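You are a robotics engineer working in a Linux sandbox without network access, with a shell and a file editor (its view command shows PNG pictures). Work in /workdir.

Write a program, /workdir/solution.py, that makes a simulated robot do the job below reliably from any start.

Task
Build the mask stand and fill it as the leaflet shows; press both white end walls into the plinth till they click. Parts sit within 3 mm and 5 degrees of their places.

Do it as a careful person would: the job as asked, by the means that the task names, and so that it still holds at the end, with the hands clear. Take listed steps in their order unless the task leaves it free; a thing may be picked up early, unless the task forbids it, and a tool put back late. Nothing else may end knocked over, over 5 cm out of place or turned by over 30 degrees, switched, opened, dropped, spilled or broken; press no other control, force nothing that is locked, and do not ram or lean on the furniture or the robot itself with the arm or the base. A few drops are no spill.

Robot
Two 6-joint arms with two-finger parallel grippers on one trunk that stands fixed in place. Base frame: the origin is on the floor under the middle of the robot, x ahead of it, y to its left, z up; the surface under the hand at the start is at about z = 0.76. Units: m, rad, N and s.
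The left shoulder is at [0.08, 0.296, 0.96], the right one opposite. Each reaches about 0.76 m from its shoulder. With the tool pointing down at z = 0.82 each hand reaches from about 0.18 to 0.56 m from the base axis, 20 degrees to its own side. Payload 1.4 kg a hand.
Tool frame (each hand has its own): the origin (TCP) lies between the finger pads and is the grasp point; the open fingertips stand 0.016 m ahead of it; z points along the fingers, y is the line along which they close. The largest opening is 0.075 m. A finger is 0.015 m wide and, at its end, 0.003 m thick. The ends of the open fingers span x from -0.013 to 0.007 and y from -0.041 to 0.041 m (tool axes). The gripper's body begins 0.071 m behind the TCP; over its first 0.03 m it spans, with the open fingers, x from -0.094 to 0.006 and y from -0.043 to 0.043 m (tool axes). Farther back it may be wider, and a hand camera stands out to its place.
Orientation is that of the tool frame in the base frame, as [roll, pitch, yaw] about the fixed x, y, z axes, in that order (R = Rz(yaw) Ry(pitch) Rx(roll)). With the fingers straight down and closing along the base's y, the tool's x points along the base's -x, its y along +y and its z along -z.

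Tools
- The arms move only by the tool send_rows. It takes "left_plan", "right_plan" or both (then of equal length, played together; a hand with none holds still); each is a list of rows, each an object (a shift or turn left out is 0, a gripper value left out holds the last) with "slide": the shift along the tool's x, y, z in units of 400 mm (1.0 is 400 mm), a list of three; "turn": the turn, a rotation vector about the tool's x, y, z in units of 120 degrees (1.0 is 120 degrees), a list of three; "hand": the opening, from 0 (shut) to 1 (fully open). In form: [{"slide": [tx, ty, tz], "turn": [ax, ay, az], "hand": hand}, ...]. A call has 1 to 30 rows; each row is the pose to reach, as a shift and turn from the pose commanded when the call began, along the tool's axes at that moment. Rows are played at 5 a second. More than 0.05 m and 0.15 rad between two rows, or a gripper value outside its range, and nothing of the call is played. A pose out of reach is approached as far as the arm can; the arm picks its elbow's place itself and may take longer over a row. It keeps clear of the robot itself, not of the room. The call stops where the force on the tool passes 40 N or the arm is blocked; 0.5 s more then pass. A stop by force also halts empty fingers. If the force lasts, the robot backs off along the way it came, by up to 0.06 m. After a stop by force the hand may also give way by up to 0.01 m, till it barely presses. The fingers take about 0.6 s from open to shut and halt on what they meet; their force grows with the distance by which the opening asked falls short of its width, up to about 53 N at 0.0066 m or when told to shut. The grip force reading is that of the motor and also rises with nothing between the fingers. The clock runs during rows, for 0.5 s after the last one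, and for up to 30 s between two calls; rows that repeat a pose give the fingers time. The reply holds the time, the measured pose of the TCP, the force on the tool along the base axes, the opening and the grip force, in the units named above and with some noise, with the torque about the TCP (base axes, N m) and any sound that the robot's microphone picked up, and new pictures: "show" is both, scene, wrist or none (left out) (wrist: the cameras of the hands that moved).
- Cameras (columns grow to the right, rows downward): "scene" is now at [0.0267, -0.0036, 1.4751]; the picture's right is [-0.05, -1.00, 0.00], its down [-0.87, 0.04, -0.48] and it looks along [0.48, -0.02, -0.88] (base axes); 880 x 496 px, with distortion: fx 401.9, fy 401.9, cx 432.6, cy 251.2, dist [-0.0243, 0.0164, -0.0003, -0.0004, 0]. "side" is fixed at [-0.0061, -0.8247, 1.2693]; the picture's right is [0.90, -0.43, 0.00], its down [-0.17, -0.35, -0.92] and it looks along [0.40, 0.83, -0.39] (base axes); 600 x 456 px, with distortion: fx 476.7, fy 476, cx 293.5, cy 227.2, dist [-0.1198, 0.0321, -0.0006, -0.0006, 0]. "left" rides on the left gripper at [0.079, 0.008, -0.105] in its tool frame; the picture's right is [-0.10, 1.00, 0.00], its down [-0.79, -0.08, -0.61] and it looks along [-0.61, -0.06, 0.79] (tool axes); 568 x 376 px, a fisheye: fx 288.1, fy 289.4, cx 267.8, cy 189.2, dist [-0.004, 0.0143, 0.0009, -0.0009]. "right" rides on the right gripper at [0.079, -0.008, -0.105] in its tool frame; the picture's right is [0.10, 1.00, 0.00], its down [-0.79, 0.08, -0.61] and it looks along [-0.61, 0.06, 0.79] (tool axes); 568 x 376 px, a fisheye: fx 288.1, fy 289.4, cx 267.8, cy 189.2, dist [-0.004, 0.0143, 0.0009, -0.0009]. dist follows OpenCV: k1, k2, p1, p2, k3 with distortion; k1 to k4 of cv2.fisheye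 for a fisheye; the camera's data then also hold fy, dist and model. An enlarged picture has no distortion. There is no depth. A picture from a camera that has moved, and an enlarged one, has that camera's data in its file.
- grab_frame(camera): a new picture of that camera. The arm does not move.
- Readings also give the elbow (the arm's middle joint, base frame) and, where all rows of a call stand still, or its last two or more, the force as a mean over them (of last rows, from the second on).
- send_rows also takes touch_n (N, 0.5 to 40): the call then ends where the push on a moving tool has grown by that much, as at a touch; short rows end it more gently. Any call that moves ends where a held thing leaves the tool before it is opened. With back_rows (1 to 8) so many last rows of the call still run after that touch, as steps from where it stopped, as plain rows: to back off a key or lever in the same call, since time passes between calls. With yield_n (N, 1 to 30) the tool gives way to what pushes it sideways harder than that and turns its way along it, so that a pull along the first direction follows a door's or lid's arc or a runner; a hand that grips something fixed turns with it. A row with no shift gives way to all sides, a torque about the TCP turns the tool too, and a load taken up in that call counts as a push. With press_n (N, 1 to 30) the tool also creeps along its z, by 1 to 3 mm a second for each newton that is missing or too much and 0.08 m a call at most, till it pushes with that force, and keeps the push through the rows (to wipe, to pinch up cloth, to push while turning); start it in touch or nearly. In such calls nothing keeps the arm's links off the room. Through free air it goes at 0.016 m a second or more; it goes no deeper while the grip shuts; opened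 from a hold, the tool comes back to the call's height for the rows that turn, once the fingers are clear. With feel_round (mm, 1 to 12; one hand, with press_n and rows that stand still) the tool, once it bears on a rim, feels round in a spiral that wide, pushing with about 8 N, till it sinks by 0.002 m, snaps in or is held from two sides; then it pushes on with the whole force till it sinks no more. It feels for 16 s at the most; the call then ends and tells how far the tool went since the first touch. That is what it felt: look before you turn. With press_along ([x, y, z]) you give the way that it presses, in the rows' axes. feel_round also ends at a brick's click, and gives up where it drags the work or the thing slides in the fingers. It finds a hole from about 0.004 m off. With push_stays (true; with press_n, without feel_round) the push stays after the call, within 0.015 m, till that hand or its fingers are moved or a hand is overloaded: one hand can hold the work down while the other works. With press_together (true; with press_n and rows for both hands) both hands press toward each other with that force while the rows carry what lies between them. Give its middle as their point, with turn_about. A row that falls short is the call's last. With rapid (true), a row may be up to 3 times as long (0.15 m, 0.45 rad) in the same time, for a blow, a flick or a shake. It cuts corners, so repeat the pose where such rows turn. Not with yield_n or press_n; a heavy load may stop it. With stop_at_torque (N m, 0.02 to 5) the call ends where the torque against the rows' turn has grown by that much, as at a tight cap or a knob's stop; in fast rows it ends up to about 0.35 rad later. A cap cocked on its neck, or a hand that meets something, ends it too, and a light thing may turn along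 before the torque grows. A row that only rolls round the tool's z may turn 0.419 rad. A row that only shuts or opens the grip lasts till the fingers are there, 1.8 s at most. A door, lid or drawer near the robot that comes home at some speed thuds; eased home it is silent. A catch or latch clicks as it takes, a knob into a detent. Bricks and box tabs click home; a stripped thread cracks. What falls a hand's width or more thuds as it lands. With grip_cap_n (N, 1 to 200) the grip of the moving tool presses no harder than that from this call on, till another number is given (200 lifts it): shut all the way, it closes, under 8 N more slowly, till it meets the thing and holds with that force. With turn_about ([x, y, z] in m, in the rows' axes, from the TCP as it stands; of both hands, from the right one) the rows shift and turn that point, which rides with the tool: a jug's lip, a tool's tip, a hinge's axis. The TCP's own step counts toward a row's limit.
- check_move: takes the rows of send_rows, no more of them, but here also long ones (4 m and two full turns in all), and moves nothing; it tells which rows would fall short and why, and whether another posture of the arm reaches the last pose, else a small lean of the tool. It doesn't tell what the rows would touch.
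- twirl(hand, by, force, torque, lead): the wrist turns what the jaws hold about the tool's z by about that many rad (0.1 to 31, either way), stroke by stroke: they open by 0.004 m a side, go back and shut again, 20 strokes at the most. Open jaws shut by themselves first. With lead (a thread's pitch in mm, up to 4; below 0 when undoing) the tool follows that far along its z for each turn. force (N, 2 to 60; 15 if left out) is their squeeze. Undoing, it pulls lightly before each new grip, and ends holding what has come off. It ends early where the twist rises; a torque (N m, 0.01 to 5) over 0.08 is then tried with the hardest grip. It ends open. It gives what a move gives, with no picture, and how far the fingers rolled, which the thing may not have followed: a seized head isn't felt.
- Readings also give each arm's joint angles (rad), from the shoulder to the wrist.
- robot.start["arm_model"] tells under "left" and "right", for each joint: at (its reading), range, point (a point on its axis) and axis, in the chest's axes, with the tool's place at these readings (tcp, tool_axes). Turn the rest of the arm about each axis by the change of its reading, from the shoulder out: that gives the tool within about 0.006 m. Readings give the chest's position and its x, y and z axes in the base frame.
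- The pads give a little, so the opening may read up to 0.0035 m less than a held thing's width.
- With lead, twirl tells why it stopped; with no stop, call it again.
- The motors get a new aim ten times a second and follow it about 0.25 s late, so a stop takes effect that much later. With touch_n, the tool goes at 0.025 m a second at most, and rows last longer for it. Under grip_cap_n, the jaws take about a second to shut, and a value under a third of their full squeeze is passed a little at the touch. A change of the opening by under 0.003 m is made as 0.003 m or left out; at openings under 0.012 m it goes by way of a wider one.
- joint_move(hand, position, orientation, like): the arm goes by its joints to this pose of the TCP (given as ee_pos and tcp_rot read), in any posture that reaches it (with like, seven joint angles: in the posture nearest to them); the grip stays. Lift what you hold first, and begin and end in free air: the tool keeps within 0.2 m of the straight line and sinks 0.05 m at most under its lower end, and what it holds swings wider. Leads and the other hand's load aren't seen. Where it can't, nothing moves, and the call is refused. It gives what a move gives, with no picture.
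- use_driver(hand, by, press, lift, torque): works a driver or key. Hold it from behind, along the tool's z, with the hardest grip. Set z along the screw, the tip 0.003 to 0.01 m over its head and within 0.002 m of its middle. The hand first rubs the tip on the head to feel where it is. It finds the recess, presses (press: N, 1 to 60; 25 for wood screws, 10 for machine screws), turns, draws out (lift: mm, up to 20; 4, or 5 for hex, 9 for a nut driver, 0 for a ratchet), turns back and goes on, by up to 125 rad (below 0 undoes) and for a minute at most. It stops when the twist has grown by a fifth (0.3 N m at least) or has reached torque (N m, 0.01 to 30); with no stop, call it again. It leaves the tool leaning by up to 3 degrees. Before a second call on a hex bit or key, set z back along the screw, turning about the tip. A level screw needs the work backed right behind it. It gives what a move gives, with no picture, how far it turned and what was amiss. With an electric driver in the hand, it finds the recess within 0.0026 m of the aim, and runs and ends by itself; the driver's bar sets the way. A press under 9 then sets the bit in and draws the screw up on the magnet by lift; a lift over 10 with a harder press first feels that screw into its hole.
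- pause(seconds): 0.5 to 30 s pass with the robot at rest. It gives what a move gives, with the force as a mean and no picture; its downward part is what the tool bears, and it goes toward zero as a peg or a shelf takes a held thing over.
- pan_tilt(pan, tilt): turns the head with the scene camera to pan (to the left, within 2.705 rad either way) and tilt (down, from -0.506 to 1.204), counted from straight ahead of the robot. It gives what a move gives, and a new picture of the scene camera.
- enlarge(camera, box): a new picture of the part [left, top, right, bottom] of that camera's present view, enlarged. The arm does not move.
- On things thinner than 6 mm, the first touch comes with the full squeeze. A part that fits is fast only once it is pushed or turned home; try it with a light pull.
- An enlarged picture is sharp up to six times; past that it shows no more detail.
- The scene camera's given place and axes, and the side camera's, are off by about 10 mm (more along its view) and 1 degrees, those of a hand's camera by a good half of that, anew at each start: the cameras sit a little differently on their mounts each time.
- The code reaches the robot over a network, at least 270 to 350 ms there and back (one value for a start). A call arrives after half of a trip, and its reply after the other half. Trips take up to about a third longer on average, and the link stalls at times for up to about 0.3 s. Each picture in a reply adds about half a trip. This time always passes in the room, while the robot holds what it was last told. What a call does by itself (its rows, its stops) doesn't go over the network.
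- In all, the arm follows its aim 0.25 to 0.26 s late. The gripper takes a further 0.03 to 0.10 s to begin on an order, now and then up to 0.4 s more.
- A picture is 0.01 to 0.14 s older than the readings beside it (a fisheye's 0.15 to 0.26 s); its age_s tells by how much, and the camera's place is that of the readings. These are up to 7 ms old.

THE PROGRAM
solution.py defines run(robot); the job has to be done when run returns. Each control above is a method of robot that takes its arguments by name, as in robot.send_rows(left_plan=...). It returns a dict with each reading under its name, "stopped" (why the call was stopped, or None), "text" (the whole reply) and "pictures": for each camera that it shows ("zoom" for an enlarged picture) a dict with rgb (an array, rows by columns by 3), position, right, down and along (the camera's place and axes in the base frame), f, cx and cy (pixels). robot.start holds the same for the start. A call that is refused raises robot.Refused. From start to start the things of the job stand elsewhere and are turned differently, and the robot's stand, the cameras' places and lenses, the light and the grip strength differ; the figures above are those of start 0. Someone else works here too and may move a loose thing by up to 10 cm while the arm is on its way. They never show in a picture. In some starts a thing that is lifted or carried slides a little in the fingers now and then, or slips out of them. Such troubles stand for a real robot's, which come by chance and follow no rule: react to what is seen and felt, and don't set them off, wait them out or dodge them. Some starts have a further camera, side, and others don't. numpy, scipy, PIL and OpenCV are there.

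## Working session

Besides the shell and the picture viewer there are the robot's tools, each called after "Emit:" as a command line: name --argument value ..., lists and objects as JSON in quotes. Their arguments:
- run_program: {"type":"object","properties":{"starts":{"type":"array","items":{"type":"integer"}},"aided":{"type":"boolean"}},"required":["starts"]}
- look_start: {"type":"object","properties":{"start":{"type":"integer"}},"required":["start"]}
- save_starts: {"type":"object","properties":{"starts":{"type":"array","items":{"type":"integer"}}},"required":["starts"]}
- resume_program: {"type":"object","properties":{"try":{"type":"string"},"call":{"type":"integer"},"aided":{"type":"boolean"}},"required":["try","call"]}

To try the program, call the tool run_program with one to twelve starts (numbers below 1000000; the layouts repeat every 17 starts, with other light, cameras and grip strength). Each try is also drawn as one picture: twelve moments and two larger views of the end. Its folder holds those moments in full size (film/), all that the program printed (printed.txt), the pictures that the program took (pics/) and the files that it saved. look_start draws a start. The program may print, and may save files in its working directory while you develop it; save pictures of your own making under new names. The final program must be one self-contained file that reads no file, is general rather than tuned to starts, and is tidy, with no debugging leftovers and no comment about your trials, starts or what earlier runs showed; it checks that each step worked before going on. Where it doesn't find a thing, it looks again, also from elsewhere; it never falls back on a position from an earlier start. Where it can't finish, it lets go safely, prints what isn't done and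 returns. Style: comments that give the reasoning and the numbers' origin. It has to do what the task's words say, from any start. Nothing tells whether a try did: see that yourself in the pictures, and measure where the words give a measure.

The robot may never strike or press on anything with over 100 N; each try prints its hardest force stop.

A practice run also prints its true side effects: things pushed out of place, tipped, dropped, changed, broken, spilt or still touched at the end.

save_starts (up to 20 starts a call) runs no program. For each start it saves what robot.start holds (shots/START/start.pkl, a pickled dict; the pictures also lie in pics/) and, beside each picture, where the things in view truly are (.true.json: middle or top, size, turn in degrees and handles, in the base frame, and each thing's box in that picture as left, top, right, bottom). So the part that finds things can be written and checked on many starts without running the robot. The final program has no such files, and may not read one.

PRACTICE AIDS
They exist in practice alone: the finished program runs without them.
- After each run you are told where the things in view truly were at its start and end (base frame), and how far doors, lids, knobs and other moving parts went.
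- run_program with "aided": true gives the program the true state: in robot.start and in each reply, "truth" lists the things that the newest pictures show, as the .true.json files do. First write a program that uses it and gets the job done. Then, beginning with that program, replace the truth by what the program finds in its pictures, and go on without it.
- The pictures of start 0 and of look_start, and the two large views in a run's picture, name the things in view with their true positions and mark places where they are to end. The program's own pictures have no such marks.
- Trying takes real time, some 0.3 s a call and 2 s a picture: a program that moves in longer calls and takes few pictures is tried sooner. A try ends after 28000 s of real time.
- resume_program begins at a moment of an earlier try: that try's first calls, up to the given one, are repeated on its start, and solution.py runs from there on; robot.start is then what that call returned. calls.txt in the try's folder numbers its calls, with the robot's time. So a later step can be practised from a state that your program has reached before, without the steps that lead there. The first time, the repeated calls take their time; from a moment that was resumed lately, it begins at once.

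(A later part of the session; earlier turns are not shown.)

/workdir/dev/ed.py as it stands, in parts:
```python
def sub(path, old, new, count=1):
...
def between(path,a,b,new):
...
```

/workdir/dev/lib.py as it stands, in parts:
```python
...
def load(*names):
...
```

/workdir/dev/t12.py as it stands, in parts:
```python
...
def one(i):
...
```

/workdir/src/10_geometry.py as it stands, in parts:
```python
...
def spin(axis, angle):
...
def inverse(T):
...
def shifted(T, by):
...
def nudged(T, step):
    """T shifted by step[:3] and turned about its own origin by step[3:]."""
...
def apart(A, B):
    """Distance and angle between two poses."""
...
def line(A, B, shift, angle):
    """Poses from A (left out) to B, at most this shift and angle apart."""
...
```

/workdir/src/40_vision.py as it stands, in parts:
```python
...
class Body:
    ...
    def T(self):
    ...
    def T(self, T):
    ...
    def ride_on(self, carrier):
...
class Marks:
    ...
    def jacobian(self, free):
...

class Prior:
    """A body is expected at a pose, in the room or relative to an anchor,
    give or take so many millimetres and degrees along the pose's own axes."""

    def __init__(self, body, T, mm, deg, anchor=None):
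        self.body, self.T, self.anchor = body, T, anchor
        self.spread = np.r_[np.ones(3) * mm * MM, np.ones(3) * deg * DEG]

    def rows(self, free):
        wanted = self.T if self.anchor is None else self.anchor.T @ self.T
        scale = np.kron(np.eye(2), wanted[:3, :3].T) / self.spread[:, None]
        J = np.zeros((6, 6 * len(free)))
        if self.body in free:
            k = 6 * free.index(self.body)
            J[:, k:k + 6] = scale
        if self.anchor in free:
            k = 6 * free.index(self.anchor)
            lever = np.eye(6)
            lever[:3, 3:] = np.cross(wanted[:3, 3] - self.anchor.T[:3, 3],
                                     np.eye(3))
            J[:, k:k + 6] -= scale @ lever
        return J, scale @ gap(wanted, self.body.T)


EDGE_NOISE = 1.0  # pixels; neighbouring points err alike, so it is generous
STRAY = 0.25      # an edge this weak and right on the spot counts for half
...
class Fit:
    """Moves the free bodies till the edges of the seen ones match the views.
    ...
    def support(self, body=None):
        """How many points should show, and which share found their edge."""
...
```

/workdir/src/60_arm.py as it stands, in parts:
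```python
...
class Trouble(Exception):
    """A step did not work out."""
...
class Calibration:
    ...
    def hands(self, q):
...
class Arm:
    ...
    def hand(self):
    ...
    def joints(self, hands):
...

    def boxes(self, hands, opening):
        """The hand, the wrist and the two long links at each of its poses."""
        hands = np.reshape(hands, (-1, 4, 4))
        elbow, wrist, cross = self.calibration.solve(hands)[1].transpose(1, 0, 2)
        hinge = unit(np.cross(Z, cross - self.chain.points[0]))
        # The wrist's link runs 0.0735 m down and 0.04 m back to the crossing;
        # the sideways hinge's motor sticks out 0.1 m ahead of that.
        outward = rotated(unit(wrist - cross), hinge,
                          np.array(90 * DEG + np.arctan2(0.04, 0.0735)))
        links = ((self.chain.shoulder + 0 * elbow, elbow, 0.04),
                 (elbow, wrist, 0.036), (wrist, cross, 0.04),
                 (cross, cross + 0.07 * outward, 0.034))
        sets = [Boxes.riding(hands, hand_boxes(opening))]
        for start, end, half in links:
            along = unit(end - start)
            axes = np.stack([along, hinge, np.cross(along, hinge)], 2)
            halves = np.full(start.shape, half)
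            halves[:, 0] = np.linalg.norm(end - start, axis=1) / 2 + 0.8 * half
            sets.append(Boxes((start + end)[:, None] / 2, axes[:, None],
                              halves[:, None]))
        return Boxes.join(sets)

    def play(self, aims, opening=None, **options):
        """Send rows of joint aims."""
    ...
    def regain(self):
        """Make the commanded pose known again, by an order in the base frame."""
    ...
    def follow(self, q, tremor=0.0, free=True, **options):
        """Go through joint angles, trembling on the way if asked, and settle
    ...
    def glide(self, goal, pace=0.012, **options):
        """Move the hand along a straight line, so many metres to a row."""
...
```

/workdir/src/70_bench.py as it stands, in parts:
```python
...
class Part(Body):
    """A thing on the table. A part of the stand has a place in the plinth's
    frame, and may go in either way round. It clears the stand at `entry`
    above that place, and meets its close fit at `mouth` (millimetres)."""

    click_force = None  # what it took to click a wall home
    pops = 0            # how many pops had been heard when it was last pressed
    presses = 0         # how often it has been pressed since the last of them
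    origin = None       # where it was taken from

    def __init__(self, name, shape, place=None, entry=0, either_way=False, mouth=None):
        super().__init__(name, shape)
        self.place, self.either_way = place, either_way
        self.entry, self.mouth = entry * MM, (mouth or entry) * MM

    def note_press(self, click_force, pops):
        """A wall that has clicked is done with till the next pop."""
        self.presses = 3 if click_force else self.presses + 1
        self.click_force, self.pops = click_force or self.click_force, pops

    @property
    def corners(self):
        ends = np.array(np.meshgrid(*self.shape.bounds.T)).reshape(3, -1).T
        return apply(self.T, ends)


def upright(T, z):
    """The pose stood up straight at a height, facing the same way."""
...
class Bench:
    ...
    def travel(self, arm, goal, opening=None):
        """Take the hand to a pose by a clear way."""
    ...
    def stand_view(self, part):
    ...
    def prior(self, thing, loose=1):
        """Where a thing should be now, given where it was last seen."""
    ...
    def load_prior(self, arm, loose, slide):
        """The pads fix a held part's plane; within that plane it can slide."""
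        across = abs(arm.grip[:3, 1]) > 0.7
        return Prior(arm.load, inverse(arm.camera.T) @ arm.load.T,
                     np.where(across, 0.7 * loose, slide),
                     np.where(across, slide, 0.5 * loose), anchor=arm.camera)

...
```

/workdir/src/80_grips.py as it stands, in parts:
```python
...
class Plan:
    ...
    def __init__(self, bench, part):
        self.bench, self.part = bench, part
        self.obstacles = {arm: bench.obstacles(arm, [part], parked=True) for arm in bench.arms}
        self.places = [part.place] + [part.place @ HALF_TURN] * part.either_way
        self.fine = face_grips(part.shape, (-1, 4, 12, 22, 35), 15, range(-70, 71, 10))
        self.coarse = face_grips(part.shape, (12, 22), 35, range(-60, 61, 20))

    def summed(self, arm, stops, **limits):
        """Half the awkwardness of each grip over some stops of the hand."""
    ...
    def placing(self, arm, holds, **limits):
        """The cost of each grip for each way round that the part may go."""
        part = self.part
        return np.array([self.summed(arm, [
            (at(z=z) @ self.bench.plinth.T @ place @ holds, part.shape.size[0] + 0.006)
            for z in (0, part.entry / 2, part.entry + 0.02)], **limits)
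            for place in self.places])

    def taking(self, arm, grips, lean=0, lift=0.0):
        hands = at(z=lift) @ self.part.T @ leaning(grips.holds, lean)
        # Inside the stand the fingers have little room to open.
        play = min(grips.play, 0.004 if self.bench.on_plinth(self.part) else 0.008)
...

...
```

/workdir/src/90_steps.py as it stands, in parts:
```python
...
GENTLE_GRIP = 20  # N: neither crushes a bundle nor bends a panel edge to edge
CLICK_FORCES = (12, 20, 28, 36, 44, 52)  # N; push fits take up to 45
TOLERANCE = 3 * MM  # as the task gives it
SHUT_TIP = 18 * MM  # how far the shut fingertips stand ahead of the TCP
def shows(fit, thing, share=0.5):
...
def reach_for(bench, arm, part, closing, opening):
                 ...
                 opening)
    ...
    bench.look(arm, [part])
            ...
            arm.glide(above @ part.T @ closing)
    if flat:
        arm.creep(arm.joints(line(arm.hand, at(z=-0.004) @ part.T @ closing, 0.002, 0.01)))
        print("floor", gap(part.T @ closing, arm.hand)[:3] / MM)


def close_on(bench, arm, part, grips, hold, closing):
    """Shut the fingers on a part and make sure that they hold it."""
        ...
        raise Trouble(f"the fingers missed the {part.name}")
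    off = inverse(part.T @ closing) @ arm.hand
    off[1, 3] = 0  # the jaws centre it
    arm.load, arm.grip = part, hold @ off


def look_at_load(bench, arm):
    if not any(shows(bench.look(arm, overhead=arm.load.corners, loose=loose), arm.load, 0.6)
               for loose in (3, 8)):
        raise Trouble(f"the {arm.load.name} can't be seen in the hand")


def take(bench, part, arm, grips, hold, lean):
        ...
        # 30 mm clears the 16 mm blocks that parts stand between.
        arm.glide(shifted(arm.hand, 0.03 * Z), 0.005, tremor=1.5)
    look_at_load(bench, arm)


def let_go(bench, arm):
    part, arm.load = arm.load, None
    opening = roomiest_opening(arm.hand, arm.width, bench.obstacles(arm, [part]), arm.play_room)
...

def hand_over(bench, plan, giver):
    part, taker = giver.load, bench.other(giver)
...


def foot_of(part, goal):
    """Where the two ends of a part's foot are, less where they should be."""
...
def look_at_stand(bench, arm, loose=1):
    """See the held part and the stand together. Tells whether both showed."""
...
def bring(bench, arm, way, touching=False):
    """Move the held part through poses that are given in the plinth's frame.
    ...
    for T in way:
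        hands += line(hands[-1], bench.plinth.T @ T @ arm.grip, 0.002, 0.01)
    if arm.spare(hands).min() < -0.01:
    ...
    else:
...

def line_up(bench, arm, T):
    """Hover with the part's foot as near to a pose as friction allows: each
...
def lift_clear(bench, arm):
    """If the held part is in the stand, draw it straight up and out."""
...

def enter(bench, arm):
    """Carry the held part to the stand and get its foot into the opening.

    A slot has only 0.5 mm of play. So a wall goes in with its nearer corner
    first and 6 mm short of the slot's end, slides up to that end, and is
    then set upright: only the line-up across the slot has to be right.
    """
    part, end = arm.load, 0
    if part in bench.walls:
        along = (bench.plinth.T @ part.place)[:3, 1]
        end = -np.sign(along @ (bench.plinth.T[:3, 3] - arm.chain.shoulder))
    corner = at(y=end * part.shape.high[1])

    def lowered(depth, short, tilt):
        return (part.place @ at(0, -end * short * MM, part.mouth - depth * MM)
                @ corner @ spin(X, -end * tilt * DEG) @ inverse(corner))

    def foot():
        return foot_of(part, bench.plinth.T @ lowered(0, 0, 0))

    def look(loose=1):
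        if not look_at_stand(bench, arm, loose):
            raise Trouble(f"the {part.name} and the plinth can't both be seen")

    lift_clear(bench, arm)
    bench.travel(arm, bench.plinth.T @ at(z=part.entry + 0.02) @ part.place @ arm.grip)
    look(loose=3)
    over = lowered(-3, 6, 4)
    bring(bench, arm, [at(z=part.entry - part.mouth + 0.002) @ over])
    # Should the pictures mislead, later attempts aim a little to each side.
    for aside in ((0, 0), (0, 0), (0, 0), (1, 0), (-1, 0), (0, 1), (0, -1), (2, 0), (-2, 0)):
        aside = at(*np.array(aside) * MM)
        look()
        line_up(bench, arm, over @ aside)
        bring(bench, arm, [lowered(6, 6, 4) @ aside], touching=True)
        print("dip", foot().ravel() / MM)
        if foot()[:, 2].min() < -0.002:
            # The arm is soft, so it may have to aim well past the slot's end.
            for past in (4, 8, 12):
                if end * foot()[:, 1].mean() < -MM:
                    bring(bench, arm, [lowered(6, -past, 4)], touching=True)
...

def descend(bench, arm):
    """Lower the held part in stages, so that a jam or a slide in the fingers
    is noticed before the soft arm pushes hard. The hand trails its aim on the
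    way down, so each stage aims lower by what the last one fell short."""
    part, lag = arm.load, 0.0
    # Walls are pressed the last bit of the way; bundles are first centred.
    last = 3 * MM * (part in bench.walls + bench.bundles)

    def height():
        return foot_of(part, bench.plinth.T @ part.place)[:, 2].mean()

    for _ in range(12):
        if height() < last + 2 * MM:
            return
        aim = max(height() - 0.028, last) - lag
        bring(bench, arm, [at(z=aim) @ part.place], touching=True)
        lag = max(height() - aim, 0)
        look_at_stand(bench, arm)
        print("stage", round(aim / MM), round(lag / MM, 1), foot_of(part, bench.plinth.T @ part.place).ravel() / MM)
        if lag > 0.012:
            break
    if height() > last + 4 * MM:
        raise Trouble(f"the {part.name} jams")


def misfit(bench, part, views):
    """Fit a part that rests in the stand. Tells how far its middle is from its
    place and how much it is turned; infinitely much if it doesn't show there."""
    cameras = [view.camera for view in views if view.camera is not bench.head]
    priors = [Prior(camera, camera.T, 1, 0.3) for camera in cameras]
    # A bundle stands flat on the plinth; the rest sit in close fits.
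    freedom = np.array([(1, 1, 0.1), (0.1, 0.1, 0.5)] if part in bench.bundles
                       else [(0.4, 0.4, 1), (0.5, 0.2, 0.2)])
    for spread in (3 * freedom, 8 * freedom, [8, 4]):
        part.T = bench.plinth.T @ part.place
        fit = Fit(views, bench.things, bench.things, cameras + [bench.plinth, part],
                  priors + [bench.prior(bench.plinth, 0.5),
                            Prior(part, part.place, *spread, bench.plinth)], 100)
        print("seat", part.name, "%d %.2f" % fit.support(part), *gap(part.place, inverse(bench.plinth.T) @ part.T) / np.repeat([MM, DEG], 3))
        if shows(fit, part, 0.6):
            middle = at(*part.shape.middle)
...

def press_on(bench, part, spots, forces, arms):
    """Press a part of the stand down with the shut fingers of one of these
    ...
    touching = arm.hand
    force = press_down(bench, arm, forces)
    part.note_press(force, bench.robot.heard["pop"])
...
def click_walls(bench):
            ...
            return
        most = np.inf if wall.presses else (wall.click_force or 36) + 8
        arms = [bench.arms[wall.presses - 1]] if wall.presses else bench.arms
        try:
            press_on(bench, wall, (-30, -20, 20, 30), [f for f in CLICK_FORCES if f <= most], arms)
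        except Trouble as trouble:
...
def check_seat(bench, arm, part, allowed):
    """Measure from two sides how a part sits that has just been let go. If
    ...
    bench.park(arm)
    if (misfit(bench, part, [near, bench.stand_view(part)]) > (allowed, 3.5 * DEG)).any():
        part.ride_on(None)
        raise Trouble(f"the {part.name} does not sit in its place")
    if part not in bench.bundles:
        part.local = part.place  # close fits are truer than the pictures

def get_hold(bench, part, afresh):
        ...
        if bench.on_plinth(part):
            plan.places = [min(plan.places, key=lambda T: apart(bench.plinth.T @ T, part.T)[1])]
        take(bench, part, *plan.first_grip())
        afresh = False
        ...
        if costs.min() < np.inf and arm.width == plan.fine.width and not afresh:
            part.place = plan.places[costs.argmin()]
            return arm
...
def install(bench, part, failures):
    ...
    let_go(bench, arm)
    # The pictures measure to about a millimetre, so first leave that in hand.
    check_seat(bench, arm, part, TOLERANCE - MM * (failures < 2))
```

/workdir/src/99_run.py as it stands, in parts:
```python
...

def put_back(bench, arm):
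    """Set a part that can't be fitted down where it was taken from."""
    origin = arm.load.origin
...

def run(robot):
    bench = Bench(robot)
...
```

```bash
cd /workdir/dev; python3 - <<'E'
from ed import *
# priors about a point
between('40_vision.py','class Prior:','EDGE_NOISE','''class Prior:
    """A body is expected at a pose, in the room or relative to an anchor,
    give or take so many millimetres and degrees along the pose's own axes,
    with the turns taken about one of its points."""

    def __init__(self, body, T, mm, deg, anchor=None, about=(0, 0, 0)):
        self.body, self.T, self.anchor, self.about = body, T, anchor, at(*about)
        self.spread = np.r_[np.ones(3) * mm * MM, np.ones(3) * deg * DEG]

    def rows(self, free):
        wanted = (self.T if self.anchor is None else self.anchor.T @ self.T) @ self.about
        scale = np.kron(np.eye(2), wanted[:3, :3].T) / self.spread[:, None]
        J = np.zeros((6, 6 * len(free)))
        for body, sign in ((self.body, 1), (self.anchor, -1)):
            if body in free:
                k = 6 * free.index(body)
                lever = np.eye(6)
                lever[:3, 3:] = np.cross(wanted[:3, 3] - body.T[:3, 3], np.eye(3))
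                J[:, k:k + 6] += sign * scale @ lever
        return J, scale @ gap(wanted, self.body.T @ self.about)


''')
sub('70_bench.py','''                     np.where(across, slide, 0.5 * loose), anchor=arm.camera)''','''                     np.where(across, slide, 0.5 * loose), arm.camera, arm.grip[:3, 3])''')
sub('70_bench.py','''    origin = None       # where it was taken from
''','''    origin = None       # where it was taken from
    drop = 0.0          # how far above its place it is to be let go
    drift = np.zeros(3)  # how far it has been seen to shift as it is let go
''')
# compliance
sub('60_arm.py','''    def boxes(self, hands, opening):''','''    def bend(self, point):
        """How far each joint, and with them a point that rides with the hand,
        yields to a newton that pushes that point up."""
        J = self.chain.jacobian(self.q)
        J = J[:3] + np.cross(J[3:].T, point - self.hand[:3, 3]).T
        turns = J[2] / self.STIFFNESS
        return turns, J @ turns

    def boxes(self, hands, opening):''')
# early release
sub('80_grips.py','''        self.places = [part.place] + [part.place @ HALF_TURN] * part.either_way
''','''        # Where the hand doesn't fit between the walls, a panel may be let go a
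        # little early: it is deep in its grooves by then, and slides home.
        self.places = list(product([part.place] + [part.place @ HALF_TURN] * part.either_way,
                                   (0, 0.015, 0.03) if part in bench.panels else (0,)))
''')
between('80_grips.py','        """The cost of each grip for each way round','    def taking','''        """The cost of each grip for each way that the part may be placed."""
        part = self.part
        return np.array([drop / 0.025 + self.summed(arm, [
            (at(z=z) @ self.bench.plinth.T @ place @ holds, part.shape.size[0] + 0.006)
            for z in (drop, part.entry / 2, part.entry + 0.02)], **limits)
            for place, drop in self.places])

''')
f='90_steps.py'
sub(f,'''CLICK_FORCES = (12, 20, 28, 36, 44, 52)  # N; push fits take up to 45
''','''HARDEST_PRESS = 45  # N, the most that push fits are said to take
LONGEST_LEAD = 0.128  # m; an aim that leads by more counts as a blocked arm
''')
between(f,'''    if flat:
        arm.creep''','def close_on','''    aim = at(z=-0.002) @ part.T @ closing
    for _ in range(3 * flat):
        arm.follow(arm.joints(line(arm.hand, aim, 0.002, 0.01)), tremor=1.5, free=False)
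        short = gap(part.T @ closing, arm.hand)[2]
        print("floor", gap(part.T @ closing, arm.hand)[:3] / MM)
        if short < MM:
            break
        aim = at(z=-min(short, 0.005)) @ aim


''')
sub(f,'''    off = inverse(part.T @ closing) @ arm.hand
    off[1, 3] = 0  # the jaws centre it
    arm.load, arm.grip = part, hold @ off
''','''    # The pads bring it into their plane; within that, it stays as it was met.
    off = gap(at(), inverse(part.T @ closing) @ arm.hand) * [1, 0, 1, 0, 1, 0]
    arm.load, arm.grip = part, hold @ nudged(at(), off)
    part.T = arm.hand @ inverse(arm.grip)
''')
sub(f,'for loose in (3, 8)):','for loose in (2, 8)):')
sub(f,'''        arm.glide(shifted(arm.hand, 0.03 * Z), 0.005, tremor=1.5)
    look_at_load(bench, arm)
''','''        arm.glide(shifted(arm.hand, 0.03 * Z), 0.005, tremor=1.5)
    look_at_load(bench, arm)
    if apart(arm.grip, hold)[0] > 0.009:
        set_down(bench, arm)
        raise Trouble(f"the {part.name} slid in the fingers")
''')
sub(f,'''def hand_over(''','''def set_down(bench, arm):
    """Lower the held part onto the spot that it was taken from, and let go."""
    arm.glide(at(z=-0.002) @ arm.load.origin @ arm.grip, 0.004, tremor=1.5, free=False)
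    let_go(bench, arm)


def hand_over(''')
between(f,'def enter(','def descend','''def enter(bench, arm):
    """Carry the held part to the stand and get its foot into the opening.

    A slot has only 0.5 mm of play. So a wall goes in with its nearer corner
    first and 6 mm short of the slot's end. That corner is swept across the
    slot till it drops in, slides up to the end, and the wall is set upright.
    """
    part, end = arm.load, 0
    if part in bench.walls:
        along = (bench.plinth.T @ part.place)[:3, 1]
        end = -np.sign(along @ (bench.plinth.T[:3, 3] - arm.chain.shoulder))
    corner = at(y=end * part.shape.high[1])

    def lowered(depth, across=0, short=6, tilt=6):
        return (part.place @ at(across * MM, -end * short * MM, part.mouth - depth * MM)
                @ corner @ spin(X, -end * tilt * DEG) @ inverse(corner))

    def foot():
        return foot_of(part, bench.plinth.T @ lowered(0, 0, 0, 0))

    def look(loose=1):
        if not look_at_stand(bench, arm, loose):
            raise Trouble(f"the {part.name} and the plinth can't both be seen")

    lift_clear(bench, arm)
    bench.travel(arm, bench.plinth.T @ at(z=part.entry + 0.02) @ part.place @ arm.grip)
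    look(loose=3)
    # The straighter the elbow, the more the hand's height scatters.
    hover = np.interp(arm.q[2], (0.6, 1.5), (7, 3))
    dip = [lowered(-hover), lowered(hover + 3)]
    if end:
        # A corner that bears on the plinth skids the way that the arm yields.
        yields = arm.bend((part.T @ corner)[:3, 3])[1]
        skid = -yields @ part.T[:3, 0] / yields[2]
        side = np.copysign(1.5, skid)
        dip = [lowered(-hover, -side), lowered(2, -side - 2 * skid),
               lowered(10, 2 * side - 10 * skid)]
        print("skid", round(skid, 2), round(hover))
    bring(bench, arm, [at(z=part.entry - part.mouth + 0.002) @ dip[0]])
    # Should the pictures mislead, later attempts aim a little to each side.
    for aside in ((0, 0), (0, 0), (0, 0), (1, 0), (-1, 0), (0, 1), (0, -1), (2, 0), (-2, 0)):
        way = np.array(dip) @ at(*np.array(aside) * MM)
        look()
        line_up(bench, arm, way[0])
        bring(bench, arm, way[1:], touching=True)
        print("dip", foot().ravel() / MM)
        if foot()[:, 2].min() < -0.002:
            # The arm is soft, so it may have to aim well past the slot's end.
            for past in (3, 7, 11):
                if end * foot()[:, 1].mean() < -MM:
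                    bring(bench, arm, [lowered(10, short=-past)], touching=True)
            bring(bench, arm, [lowered(10, 0, -3, 0), lowered(10, 0, 0, 0)], touching=True)
            look()
            print("in", foot().ravel() / MM)
            if foot()[:, 2].max() < -0.003:
                return
        bring(bench, arm, [at(z=0.003) @ dip[0]], touching=True)
    raise Trouble(f"the {part.name} does not go in")


''')
sub(f,'hands += line(hands[-1], bench.plinth.T @ T @ arm.grip, 0.002, 0.01)','hands += line(hands[-1], bench.plinth.T @ T @ arm.grip, 0.002, 0.01)')
between(f,'def descend(','def press_on','''def descend(bench, arm):
    """Lower the held part in stages, so that a jam or a slide in the fingers
    is noticed before the soft arm pushes hard. The hand trails its aim on the
    way down, so each stage aims lower by what the last one fell short."""
    part, lag = arm.load, 0.0
    # Walls are pressed the last bit of the way; bundles are first centred.
    end = at(z=part.drop + 3 * MM * (part in bench.walls + bench.bundles)) @ part.place

    def height():
        return foot_of(part, bench.plinth.T @ end)[:, 2].mean()

    for _ in range(12):
        if height() < 2 * MM + lag / 3:
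            return
        aim = max(height() - 0.028, 0) - lag
        bring(bench, arm, [at(z=aim) @ end], touching=True)
        lag = max(height() - aim, 0)
        look_at_stand(bench, arm)
        print("stage", round(aim / MM), round(lag / MM, 1), foot_of(part, bench.plinth.T @ part.place).ravel() / MM)
        if lag > 0.014:
            break
    if height() > 7 * MM:
        raise Trouble(f"the {part.name} jams")


def misfit(bench, part, views):
    """Fit a part that rests in the stand. Tells how far its middle is off its
    place and how it is turned, in the plinth's axes; None if it doesn't show."""
    cameras = [view.camera for view in views if view.camera is not bench.head]
    priors = [Prior(camera, camera.T, 1, 0.3) for camera in cameras]
    # A bundle stands flat on the plinth; the rest sit in close fits.
    freedom = np.array([(1, 1, 0.1), (0.1, 0.1, 0.5)] if part in bench.bundles
                       else [(0.4, 0.4, 1), (0.5, 0.2, 0.2)])
    for spread in (3 * freedom, 8 * freedom, [8, 4]):
        part.T = bench.plinth.T @ part.place
        fit = Fit(views, bench.things, bench.things, cameras + [bench.plinth, part],
                  priors + [bench.prior(bench.plinth, 0.5),
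                            Prior(part, part.place, *spread, bench.plinth)], 100)
        print("seat", part.name, "%d %.2f" % fit.support(part), gap(part.place, inverse(bench.plinth.T) @ part.T) / np.repeat([MM, DEG], 3))
        if shows(fit, part, 0.6):
            middle = at(*part.shape.middle)
            return gap(part.place @ middle, inverse(bench.plinth.T) @ part.T @ middle)
    return None


def within(miss, far, turned):
    return np.linalg.norm(miss[:3]) < far and np.linalg.norm(miss[3:]) < turned


def centre(bench, arm):
    """A bundle has play all round, so only the hand can put it right. It is
    measured resting on the plinth, where its height is known, and moved 2 mm
    above that, where nothing drags on it."""
    part = arm.load
    aim = at(*-part.drift) @ part.place
    for tries_left in range(4, -1, -1):
        line_up(bench, arm, at(z=0.002) @ aim)
        bring(bench, arm, [at(z=-0.005) @ aim], touching=True)
        believed = part.T
        miss = misfit(bench, part, [bench.stand_view(part)])
        if miss is None or not tries_left or within(
                miss + np.r_[part.drift, 0, 0, 0], MM, 1.5 * DEG):
            return
        # From above the top shows well and the tilt doesn't: keep to the old one.
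        top = at(z=part.shape.high[2])
        step = gap(believed @ top, part.T @ top) * [1, 1, 1, 0, 0, 1]
        part.T = nudged(believed @ top, step) @ inverse(top)
        arm.grip = inverse(part.T) @ arm.hand


def hardest_press(arm):
    return min(HARDEST_PRESS, LONGEST_LEAD / np.linalg.norm(arm.bend(arm.hand[:3, 3])[1]))


def press_down(bench, arm, most=HARDEST_PRESS):
    """Press straight down, harder each time, till a click is heard. The aim
    of each joint leads by just what the force bends it. Returns that force."""
    rest, lever = arm.q + arm.sag, -arm.bend(arm.hand[:3, 3])[0]
    force, clicks = 0, bench.robot.heard["snap"]
    most = min(most, hardest_press(arm))
    for harder in np.r_[np.arange(12, most - 2, 8), most]:
        ramp = np.r_[np.linspace(force, harder, 4)[1:], harder, harder]
        force = harder
        with suppress(Trouble):  # the robot may stop a hard push by itself
            arm.play(rest + np.outer(ramp, lever))
        if bench.robot.heard["snap"] > clicks or arm.adrift:
            break
    # Near its limit the arm may also give up its aim without a word.
    if arm.adrift or apart(arm.order, arm.read)[0] > 0.8 * LONGEST_LEAD:
        print("regain", round(force), arm.reply[arm.side + "_contact_force"])
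        arm.regain()
    arm.play(np.array([rest] * 2))
    return force if bench.robot.heard["snap"] > clicks else None


''')
sub(f,'def press_on(bench, part, spots, forces, arms):','def press_on(bench, part, spots, most, arms):')
sub(f,'force = press_down(bench, arm, forces)','force = press_down(bench, arm, most)')
sub(f,'''        most = np.inf if wall.presses else (wall.click_force or 36) + 8
''','''        most = HARDEST_PRESS if wall.presses else (wall.click_force or 28) + 8
''')
sub(f,'[f for f in CLICK_FORCES if f <= most]','most')
between(f,'    if (misfit(bench, part, [near','    if part not in bench.bundles:\n        part.local','''    miss = misfit(bench, part, [near, bench.stand_view(part)])
    if miss is None or not within(miss, allowed, 3.5 * DEG):
        part.ride_on(None)
        if miss is not None:
            part.drift = np.clip(part.drift + 0.7 * miss[:3], -0.003, 0.003) * [1, 1, 0]
        raise Trouble(f"the {part.name} does not sit in its place")
''')
sub(f,'''            plan.places = [min(plan.places, key=lambda T: apart(bench.plinth.T @ T, part.T)[1])]
''','''            plan.places = [(place, drop) for place, drop in plan.places if not part.either_way
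                           or (bench.plinth.T @ place)[:3, 0] @ part.T[:3, 0] > 0]
''')
sub(f,'part.place = plan.places[costs.argmin()]','part.place, part.drop = plan.places[costs.argmin()]\n            print("drop", part.drop) if part.drop else None')
between(f,'    if part in bench.walls:\n        part.note_press(press_down',None,'''    # The pictures measure to about a millimetre, so first leave that in hand.
    allowed = TOLERANCE - MM * (failures < 2)
    if part in bench.walls:
        # An outstretched arm can't press hard or straight; then the wall is left
        # standing 3 mm high on its catch, for the nearer hand to press.
        part.presses = 0
        if hardest_press(arm) > 27:
            part.note_press(press_down(bench, arm, 36), bench.robot.heard["pop"])
        print("click", part.click_force, round(hardest_press(arm)))
        allowed += 3 * MM * (part.presses < 3)
    elif part in bench.bundles:
        centre(bench, arm)
    part.ride_on(bench.plinth)
    part.local = part.place
    let_go(bench, arm)
    check_seat(bench, arm, part, allowed)
''')
between('99_run.py','def put_back','def run(','')
sub('99_run.py','''                put_back(bench, arm)
''','''                bench.travel(arm, at(z=0.025) @ arm.load.origin @ arm.grip)
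                set_down(bench, arm)
''')
E
sed -i 's/^            print("drop", part.drop) if part.drop else None/            print("drop", part.drop)/' ../src/90_steps.py
sed -i 's/^    if l.startswith(.centre.).*/    if l==\"drop 0\" or l==\"drop 0.0\": continue/' ev.sh; sed -i "s/if l==\"drop 0\" or l==\"drop 0.0\"/if l=='drop 0'/" ev.sh
OMP_NUM_THREADS=1 python3 t12.py 11 9 4 8
```

```text
11 r1.2 | r0.9 | l4.0 | l2.7 | l1.9 | l7.8 y-35 d12 sl0 lean12 > r y35 d22 sl-60 y35 d22 sl-60 > l y-30 d4 sl30 | l9.0 y0 d12 sl-40 lean-24 > r y-45 d-1 sl50 | r5.9 flatY y-112 sl50 > l y15 d12 sl-40 111s
9 r1.0 | r0.9 | l3.3 | l2.2 | r1.6 | r5.6 y35 d12 sl-40 lean12 > l y-30 d4 sl40 | r3.7 | r1.4 109s
4 r2.0 | r1.0 | l3.2 | l1.6 | l1.4 | l6.6 y-35 d22 sl40 lean-12 > r y45 d4 sl-40 | r6.3 y70 d22 sl-60 lean12 > l y0 d-1 sl50 | l1.5 105s
8 r1.0 | r0.9 | l2.8 | l1.5 | l1.4 | l2.2 | r3.6 | r7.0 flatY y112 sl30 > l y15 d12 sl-30 82s
```

```bash
cd /workdir; cp dev/flow.py solution.py; ls; wc -l src/*.py; cat dev/flow.py; cat dev/shim.py
```

```text
dev
pics
runs
shots
solution.py
src
start0
v
   106 src/10_geometry.py
    84 src/20_kinematics.py
   145 src/30_shapes.py
    51 src/35_parts.py
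   241 src/40_vision.py
    75 src/50_clearance.py
   233 src/55_search.py
   217 src/60_arm.py
   122 src/65_route.py
   256 src/70_bench.py
   229 src/80_grips.py
   119 src/85_survey.py
   427 src/90_steps.py
    61 src/99_run.py
  2366 total
import sys; sys.path.insert(0,'/workdir/dev')
import shim; from shim import *
def run(robot): full(robot)
"""Development harness: recorder, checkpoints, overlays."""
import sys; sys.path.insert(0,'/workdir/dev')
import lib; lib.load()
from lib import *
import layouts
np.set_printoptions(precision=2,suppress=True,linewidth=200)
class Rec:
    def __init__(s,robot,n=0): s._r=robot; s.start=robot.start; s.Refused=robot.Refused; s.n=n; s.last=robot.start; s.truth=None
    def __getattr__(s,name):
        if name.startswith('_'): raise AttributeError(name)
        def f(**kw):
            s.n+=1; r=getattr(s._r,name)(**kw); s.last=r if 'time' in r else s.last
            if r.get('truth'): s.truth=r['truth']
            for l in r['text'].split('\n'):
                if any(w in l.lower() for w in('sound','click','thud','stopped','slid','heard')): print(f'  [{s.n}] {l[:200]}')
            return r
        return f
class P(pickle.Pickler):
    def persistent_id(s,o): return 'robot' if isinstance(o,Rec) else None
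def save(bench,name):
    with open(f'cp_{name}.pkl','wb') as f: P(f).dump((bench,bench.robot.controls.n))
    print('checkpoint',name,'call',bench.robot.controls.n)
def restore(path,rec):
    class U(pickle.Unpickler):
        def persistent_load(s,i): return rec
    b,n=U(open(path,'rb')).load()
    if rec is not None: rec.n=n
    for t in [b.board,b.blocks,b.plinth,b.leaflet]+b.parts:
        w=t.name.split(); t.shape={'board':BOARD,'blocks':BLOCKS,'plinth':PLINTH,'leaflet':LEAFLET,'wall':WALL,'rail':RAIL,'panel':PANELS.get(w[0]),'bundle':BUNDLES.get(w[0])}[w[-1]]
    return b
def fmt(g): return '[%s | %s]'%(' '.join('%.1f'%x for x in g[:3]/MM),' '.join('%.1f'%x for x in g[3:]/DEG))
def overlay(fit,name):
    ims=[]
    for v in dict.fromkeys(m.view for m in fit.marks):
        im=np.ascontiguousarray(v.rgb.astype(np.uint8))
        for m,s in zip(fit.marks,fit.sure):
            if m.view is v:
                for p,k in zip(m.pixels,s): cv2.circle(im,tuple((p*16).astype(int)),13,(0,255,0) if k>.4 else (255,0,0),-1,cv2.LINE_AA,4)
        ims.append(im)
    if ims:
        h=max(i.shape[0] for i in ims); Image.fromarray(np.hstack([np.pad(i,((0,h-i.shape[0]),(0,0),(0,0))) for i in ims])).save(name+'.jpg',quality=88)
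_look=Bench.look
def look(self,arm,*a,**k):
    before=arm.hand; g0=arm.grip; t=time.process_time(); fit=_look(self,arm,*a,**k); n=self.robot.controls.n
    overlay(fit,'o%03d'%n)
    sup=' '.join('%s:%d/%.2f'%(b.name.replace(' ','')[:7],*fit.support(b)) for b in fit.free if b.shape is not None)
    extra=''
    if arm.load and fit.H is not None:
        i=6*fit.free.index(arm.load); extra=' grip'+fmt(gap(g0,arm.grip))+' sd'+fmt(np.sqrt(np.diag(np.linalg.inv(fit.H)))[i:i+6])
    print(f'  [{n}] look {arm.side[0]} d{fmt(gap(before,arm.hand))} all:%d/%.2f'%fit.support(),sup,extra,'%.1fs'%(time.process_time()-t))
    return fit
Bench.look=look
def traced(name):
    real=getattr(Arm,name)
    def f(self,q,*a,**k):
        q0=self.q.copy()
        try: return real(self,q,*a,**k)
        finally:
            e=gap(self.chain.forward(q[-1])[0],self.chain.forward(self.q)[0])
            with open('trace.txt','a') as t: print(self.robot.controls.n,self.side[0],name[0]+('' if k.get('free',True) else '!'),'q',self.q,'move',((q[-1]-q0)*1e3).round().astype(int),'err',((self.q-q[-1])*1e3).round().astype(int),'sag',(self.sag*1e3).round().astype(int),fmt(e),('foot '+fmt(np.r_[self.load.T[:3,3]*1,0,0,0])) if self.load else '',file=t)
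    setattr(Arm,name,f)
traced('follow'); traced('creep')
def from_truth(b,start):
    L=layouts.layout(start%17)
    b.board.T=L['board']; b.blocks.local=np.eye(4); b.plinth.T=L['plinth']; b.walls[0].T=L['wall 1']; b.walls[1].T=L['wall 2']; b.rail.T=L['rail']
    for p in b.panels+b.bundles: p.T=L[p.name]
    b.leaflet.T=L['board']@at(.235,0,-.0105)@spin(Y,LEAFLET_LEAN)
def start_no(): return int(os.getcwd().split('start')[-1].split('_')[0])
def boot(robot):
    robot=Rec(robot); b=Bench(robot); from_truth(b,start_no()); b.leaflet.T=None
    for a in b.arms: b.park(a)
    v=b.head_view(apply(b.board.T,[[-.16,-.36,0],[-.16,.36,0],[.3,.4,.1],[.3,-.4,0]]))
    Fit([v],b.things,b.things,[b.head],[Prior(b.head,b.head.T,10,1)],200); f=Fit([v],b.things,b.things,[b.head],[Prior(b.head,b.head.T,2,.3)],50); overlay(f,'head')
    for a,y in ((b.left,.08),(b.right,-.1)):
        H=shifted(b.plinth.T@spin(Y,-25*DEG)@DOWN,[-.08,y,.19]); b.travel(a,H,.075)
        v=b.hand_view(a); m=a.mount; print('mount',b.calibrate_mount(a,v),fmt(gap(m,a.mount)))
        b.look(a,[b.plinth])
        if a is b.left: b.park(a)
    return b
def brief(n=3000):
    """keep the console short; everything goes to log.txt"""
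    import builtins; f=open('log.txt','w'); real=builtins.print
    def p(*a,**k):
        real(*a,file=f,flush=True)
        if a and str(a[0]).startswith(('#','Not ')): real(*[str(x)[:90] for x in a])
    builtins.print=p
def begin(robot):
    """fresh boot, or the checkpoint named in dev/resume.txt when resumed"""
    brief()
    if robot.start['time']==0: return boot(robot)
    return restore('/workdir/runs/'+open('/workdir/dev/resume.txt').read().strip(),Rec(robot))
def full(robot):
    """the real run(), logged; a resumed try goes on from the checkpoint in dev/resume.txt"""
    brief(); rec=Rec(robot); real=lib.survey; t0=time.time()
    def survey(b):
        save(b,'%03d'%rec.n); print('== t=%.0f'%rec.last['time'],[p.name for p in b.parts if not p.carrier][:1]); real(b)
    lib.survey=survey
    if robot.start['time']>0:
        b=restore('/workdir/runs/'+open('/workdir/dev/resume.txt').read().strip(),rec); b.panels[1].mouth=.106; lib.Bench.__init__=lambda s,r:s.__dict__.update(b.__dict__); lib.get_ready=lambda b:None
    try: lib.run(rec)
    finally: print('# end t=%.0f real=%.0f calls=%d'%(rec.last['time'],time.time()-t0,rec.n))
```

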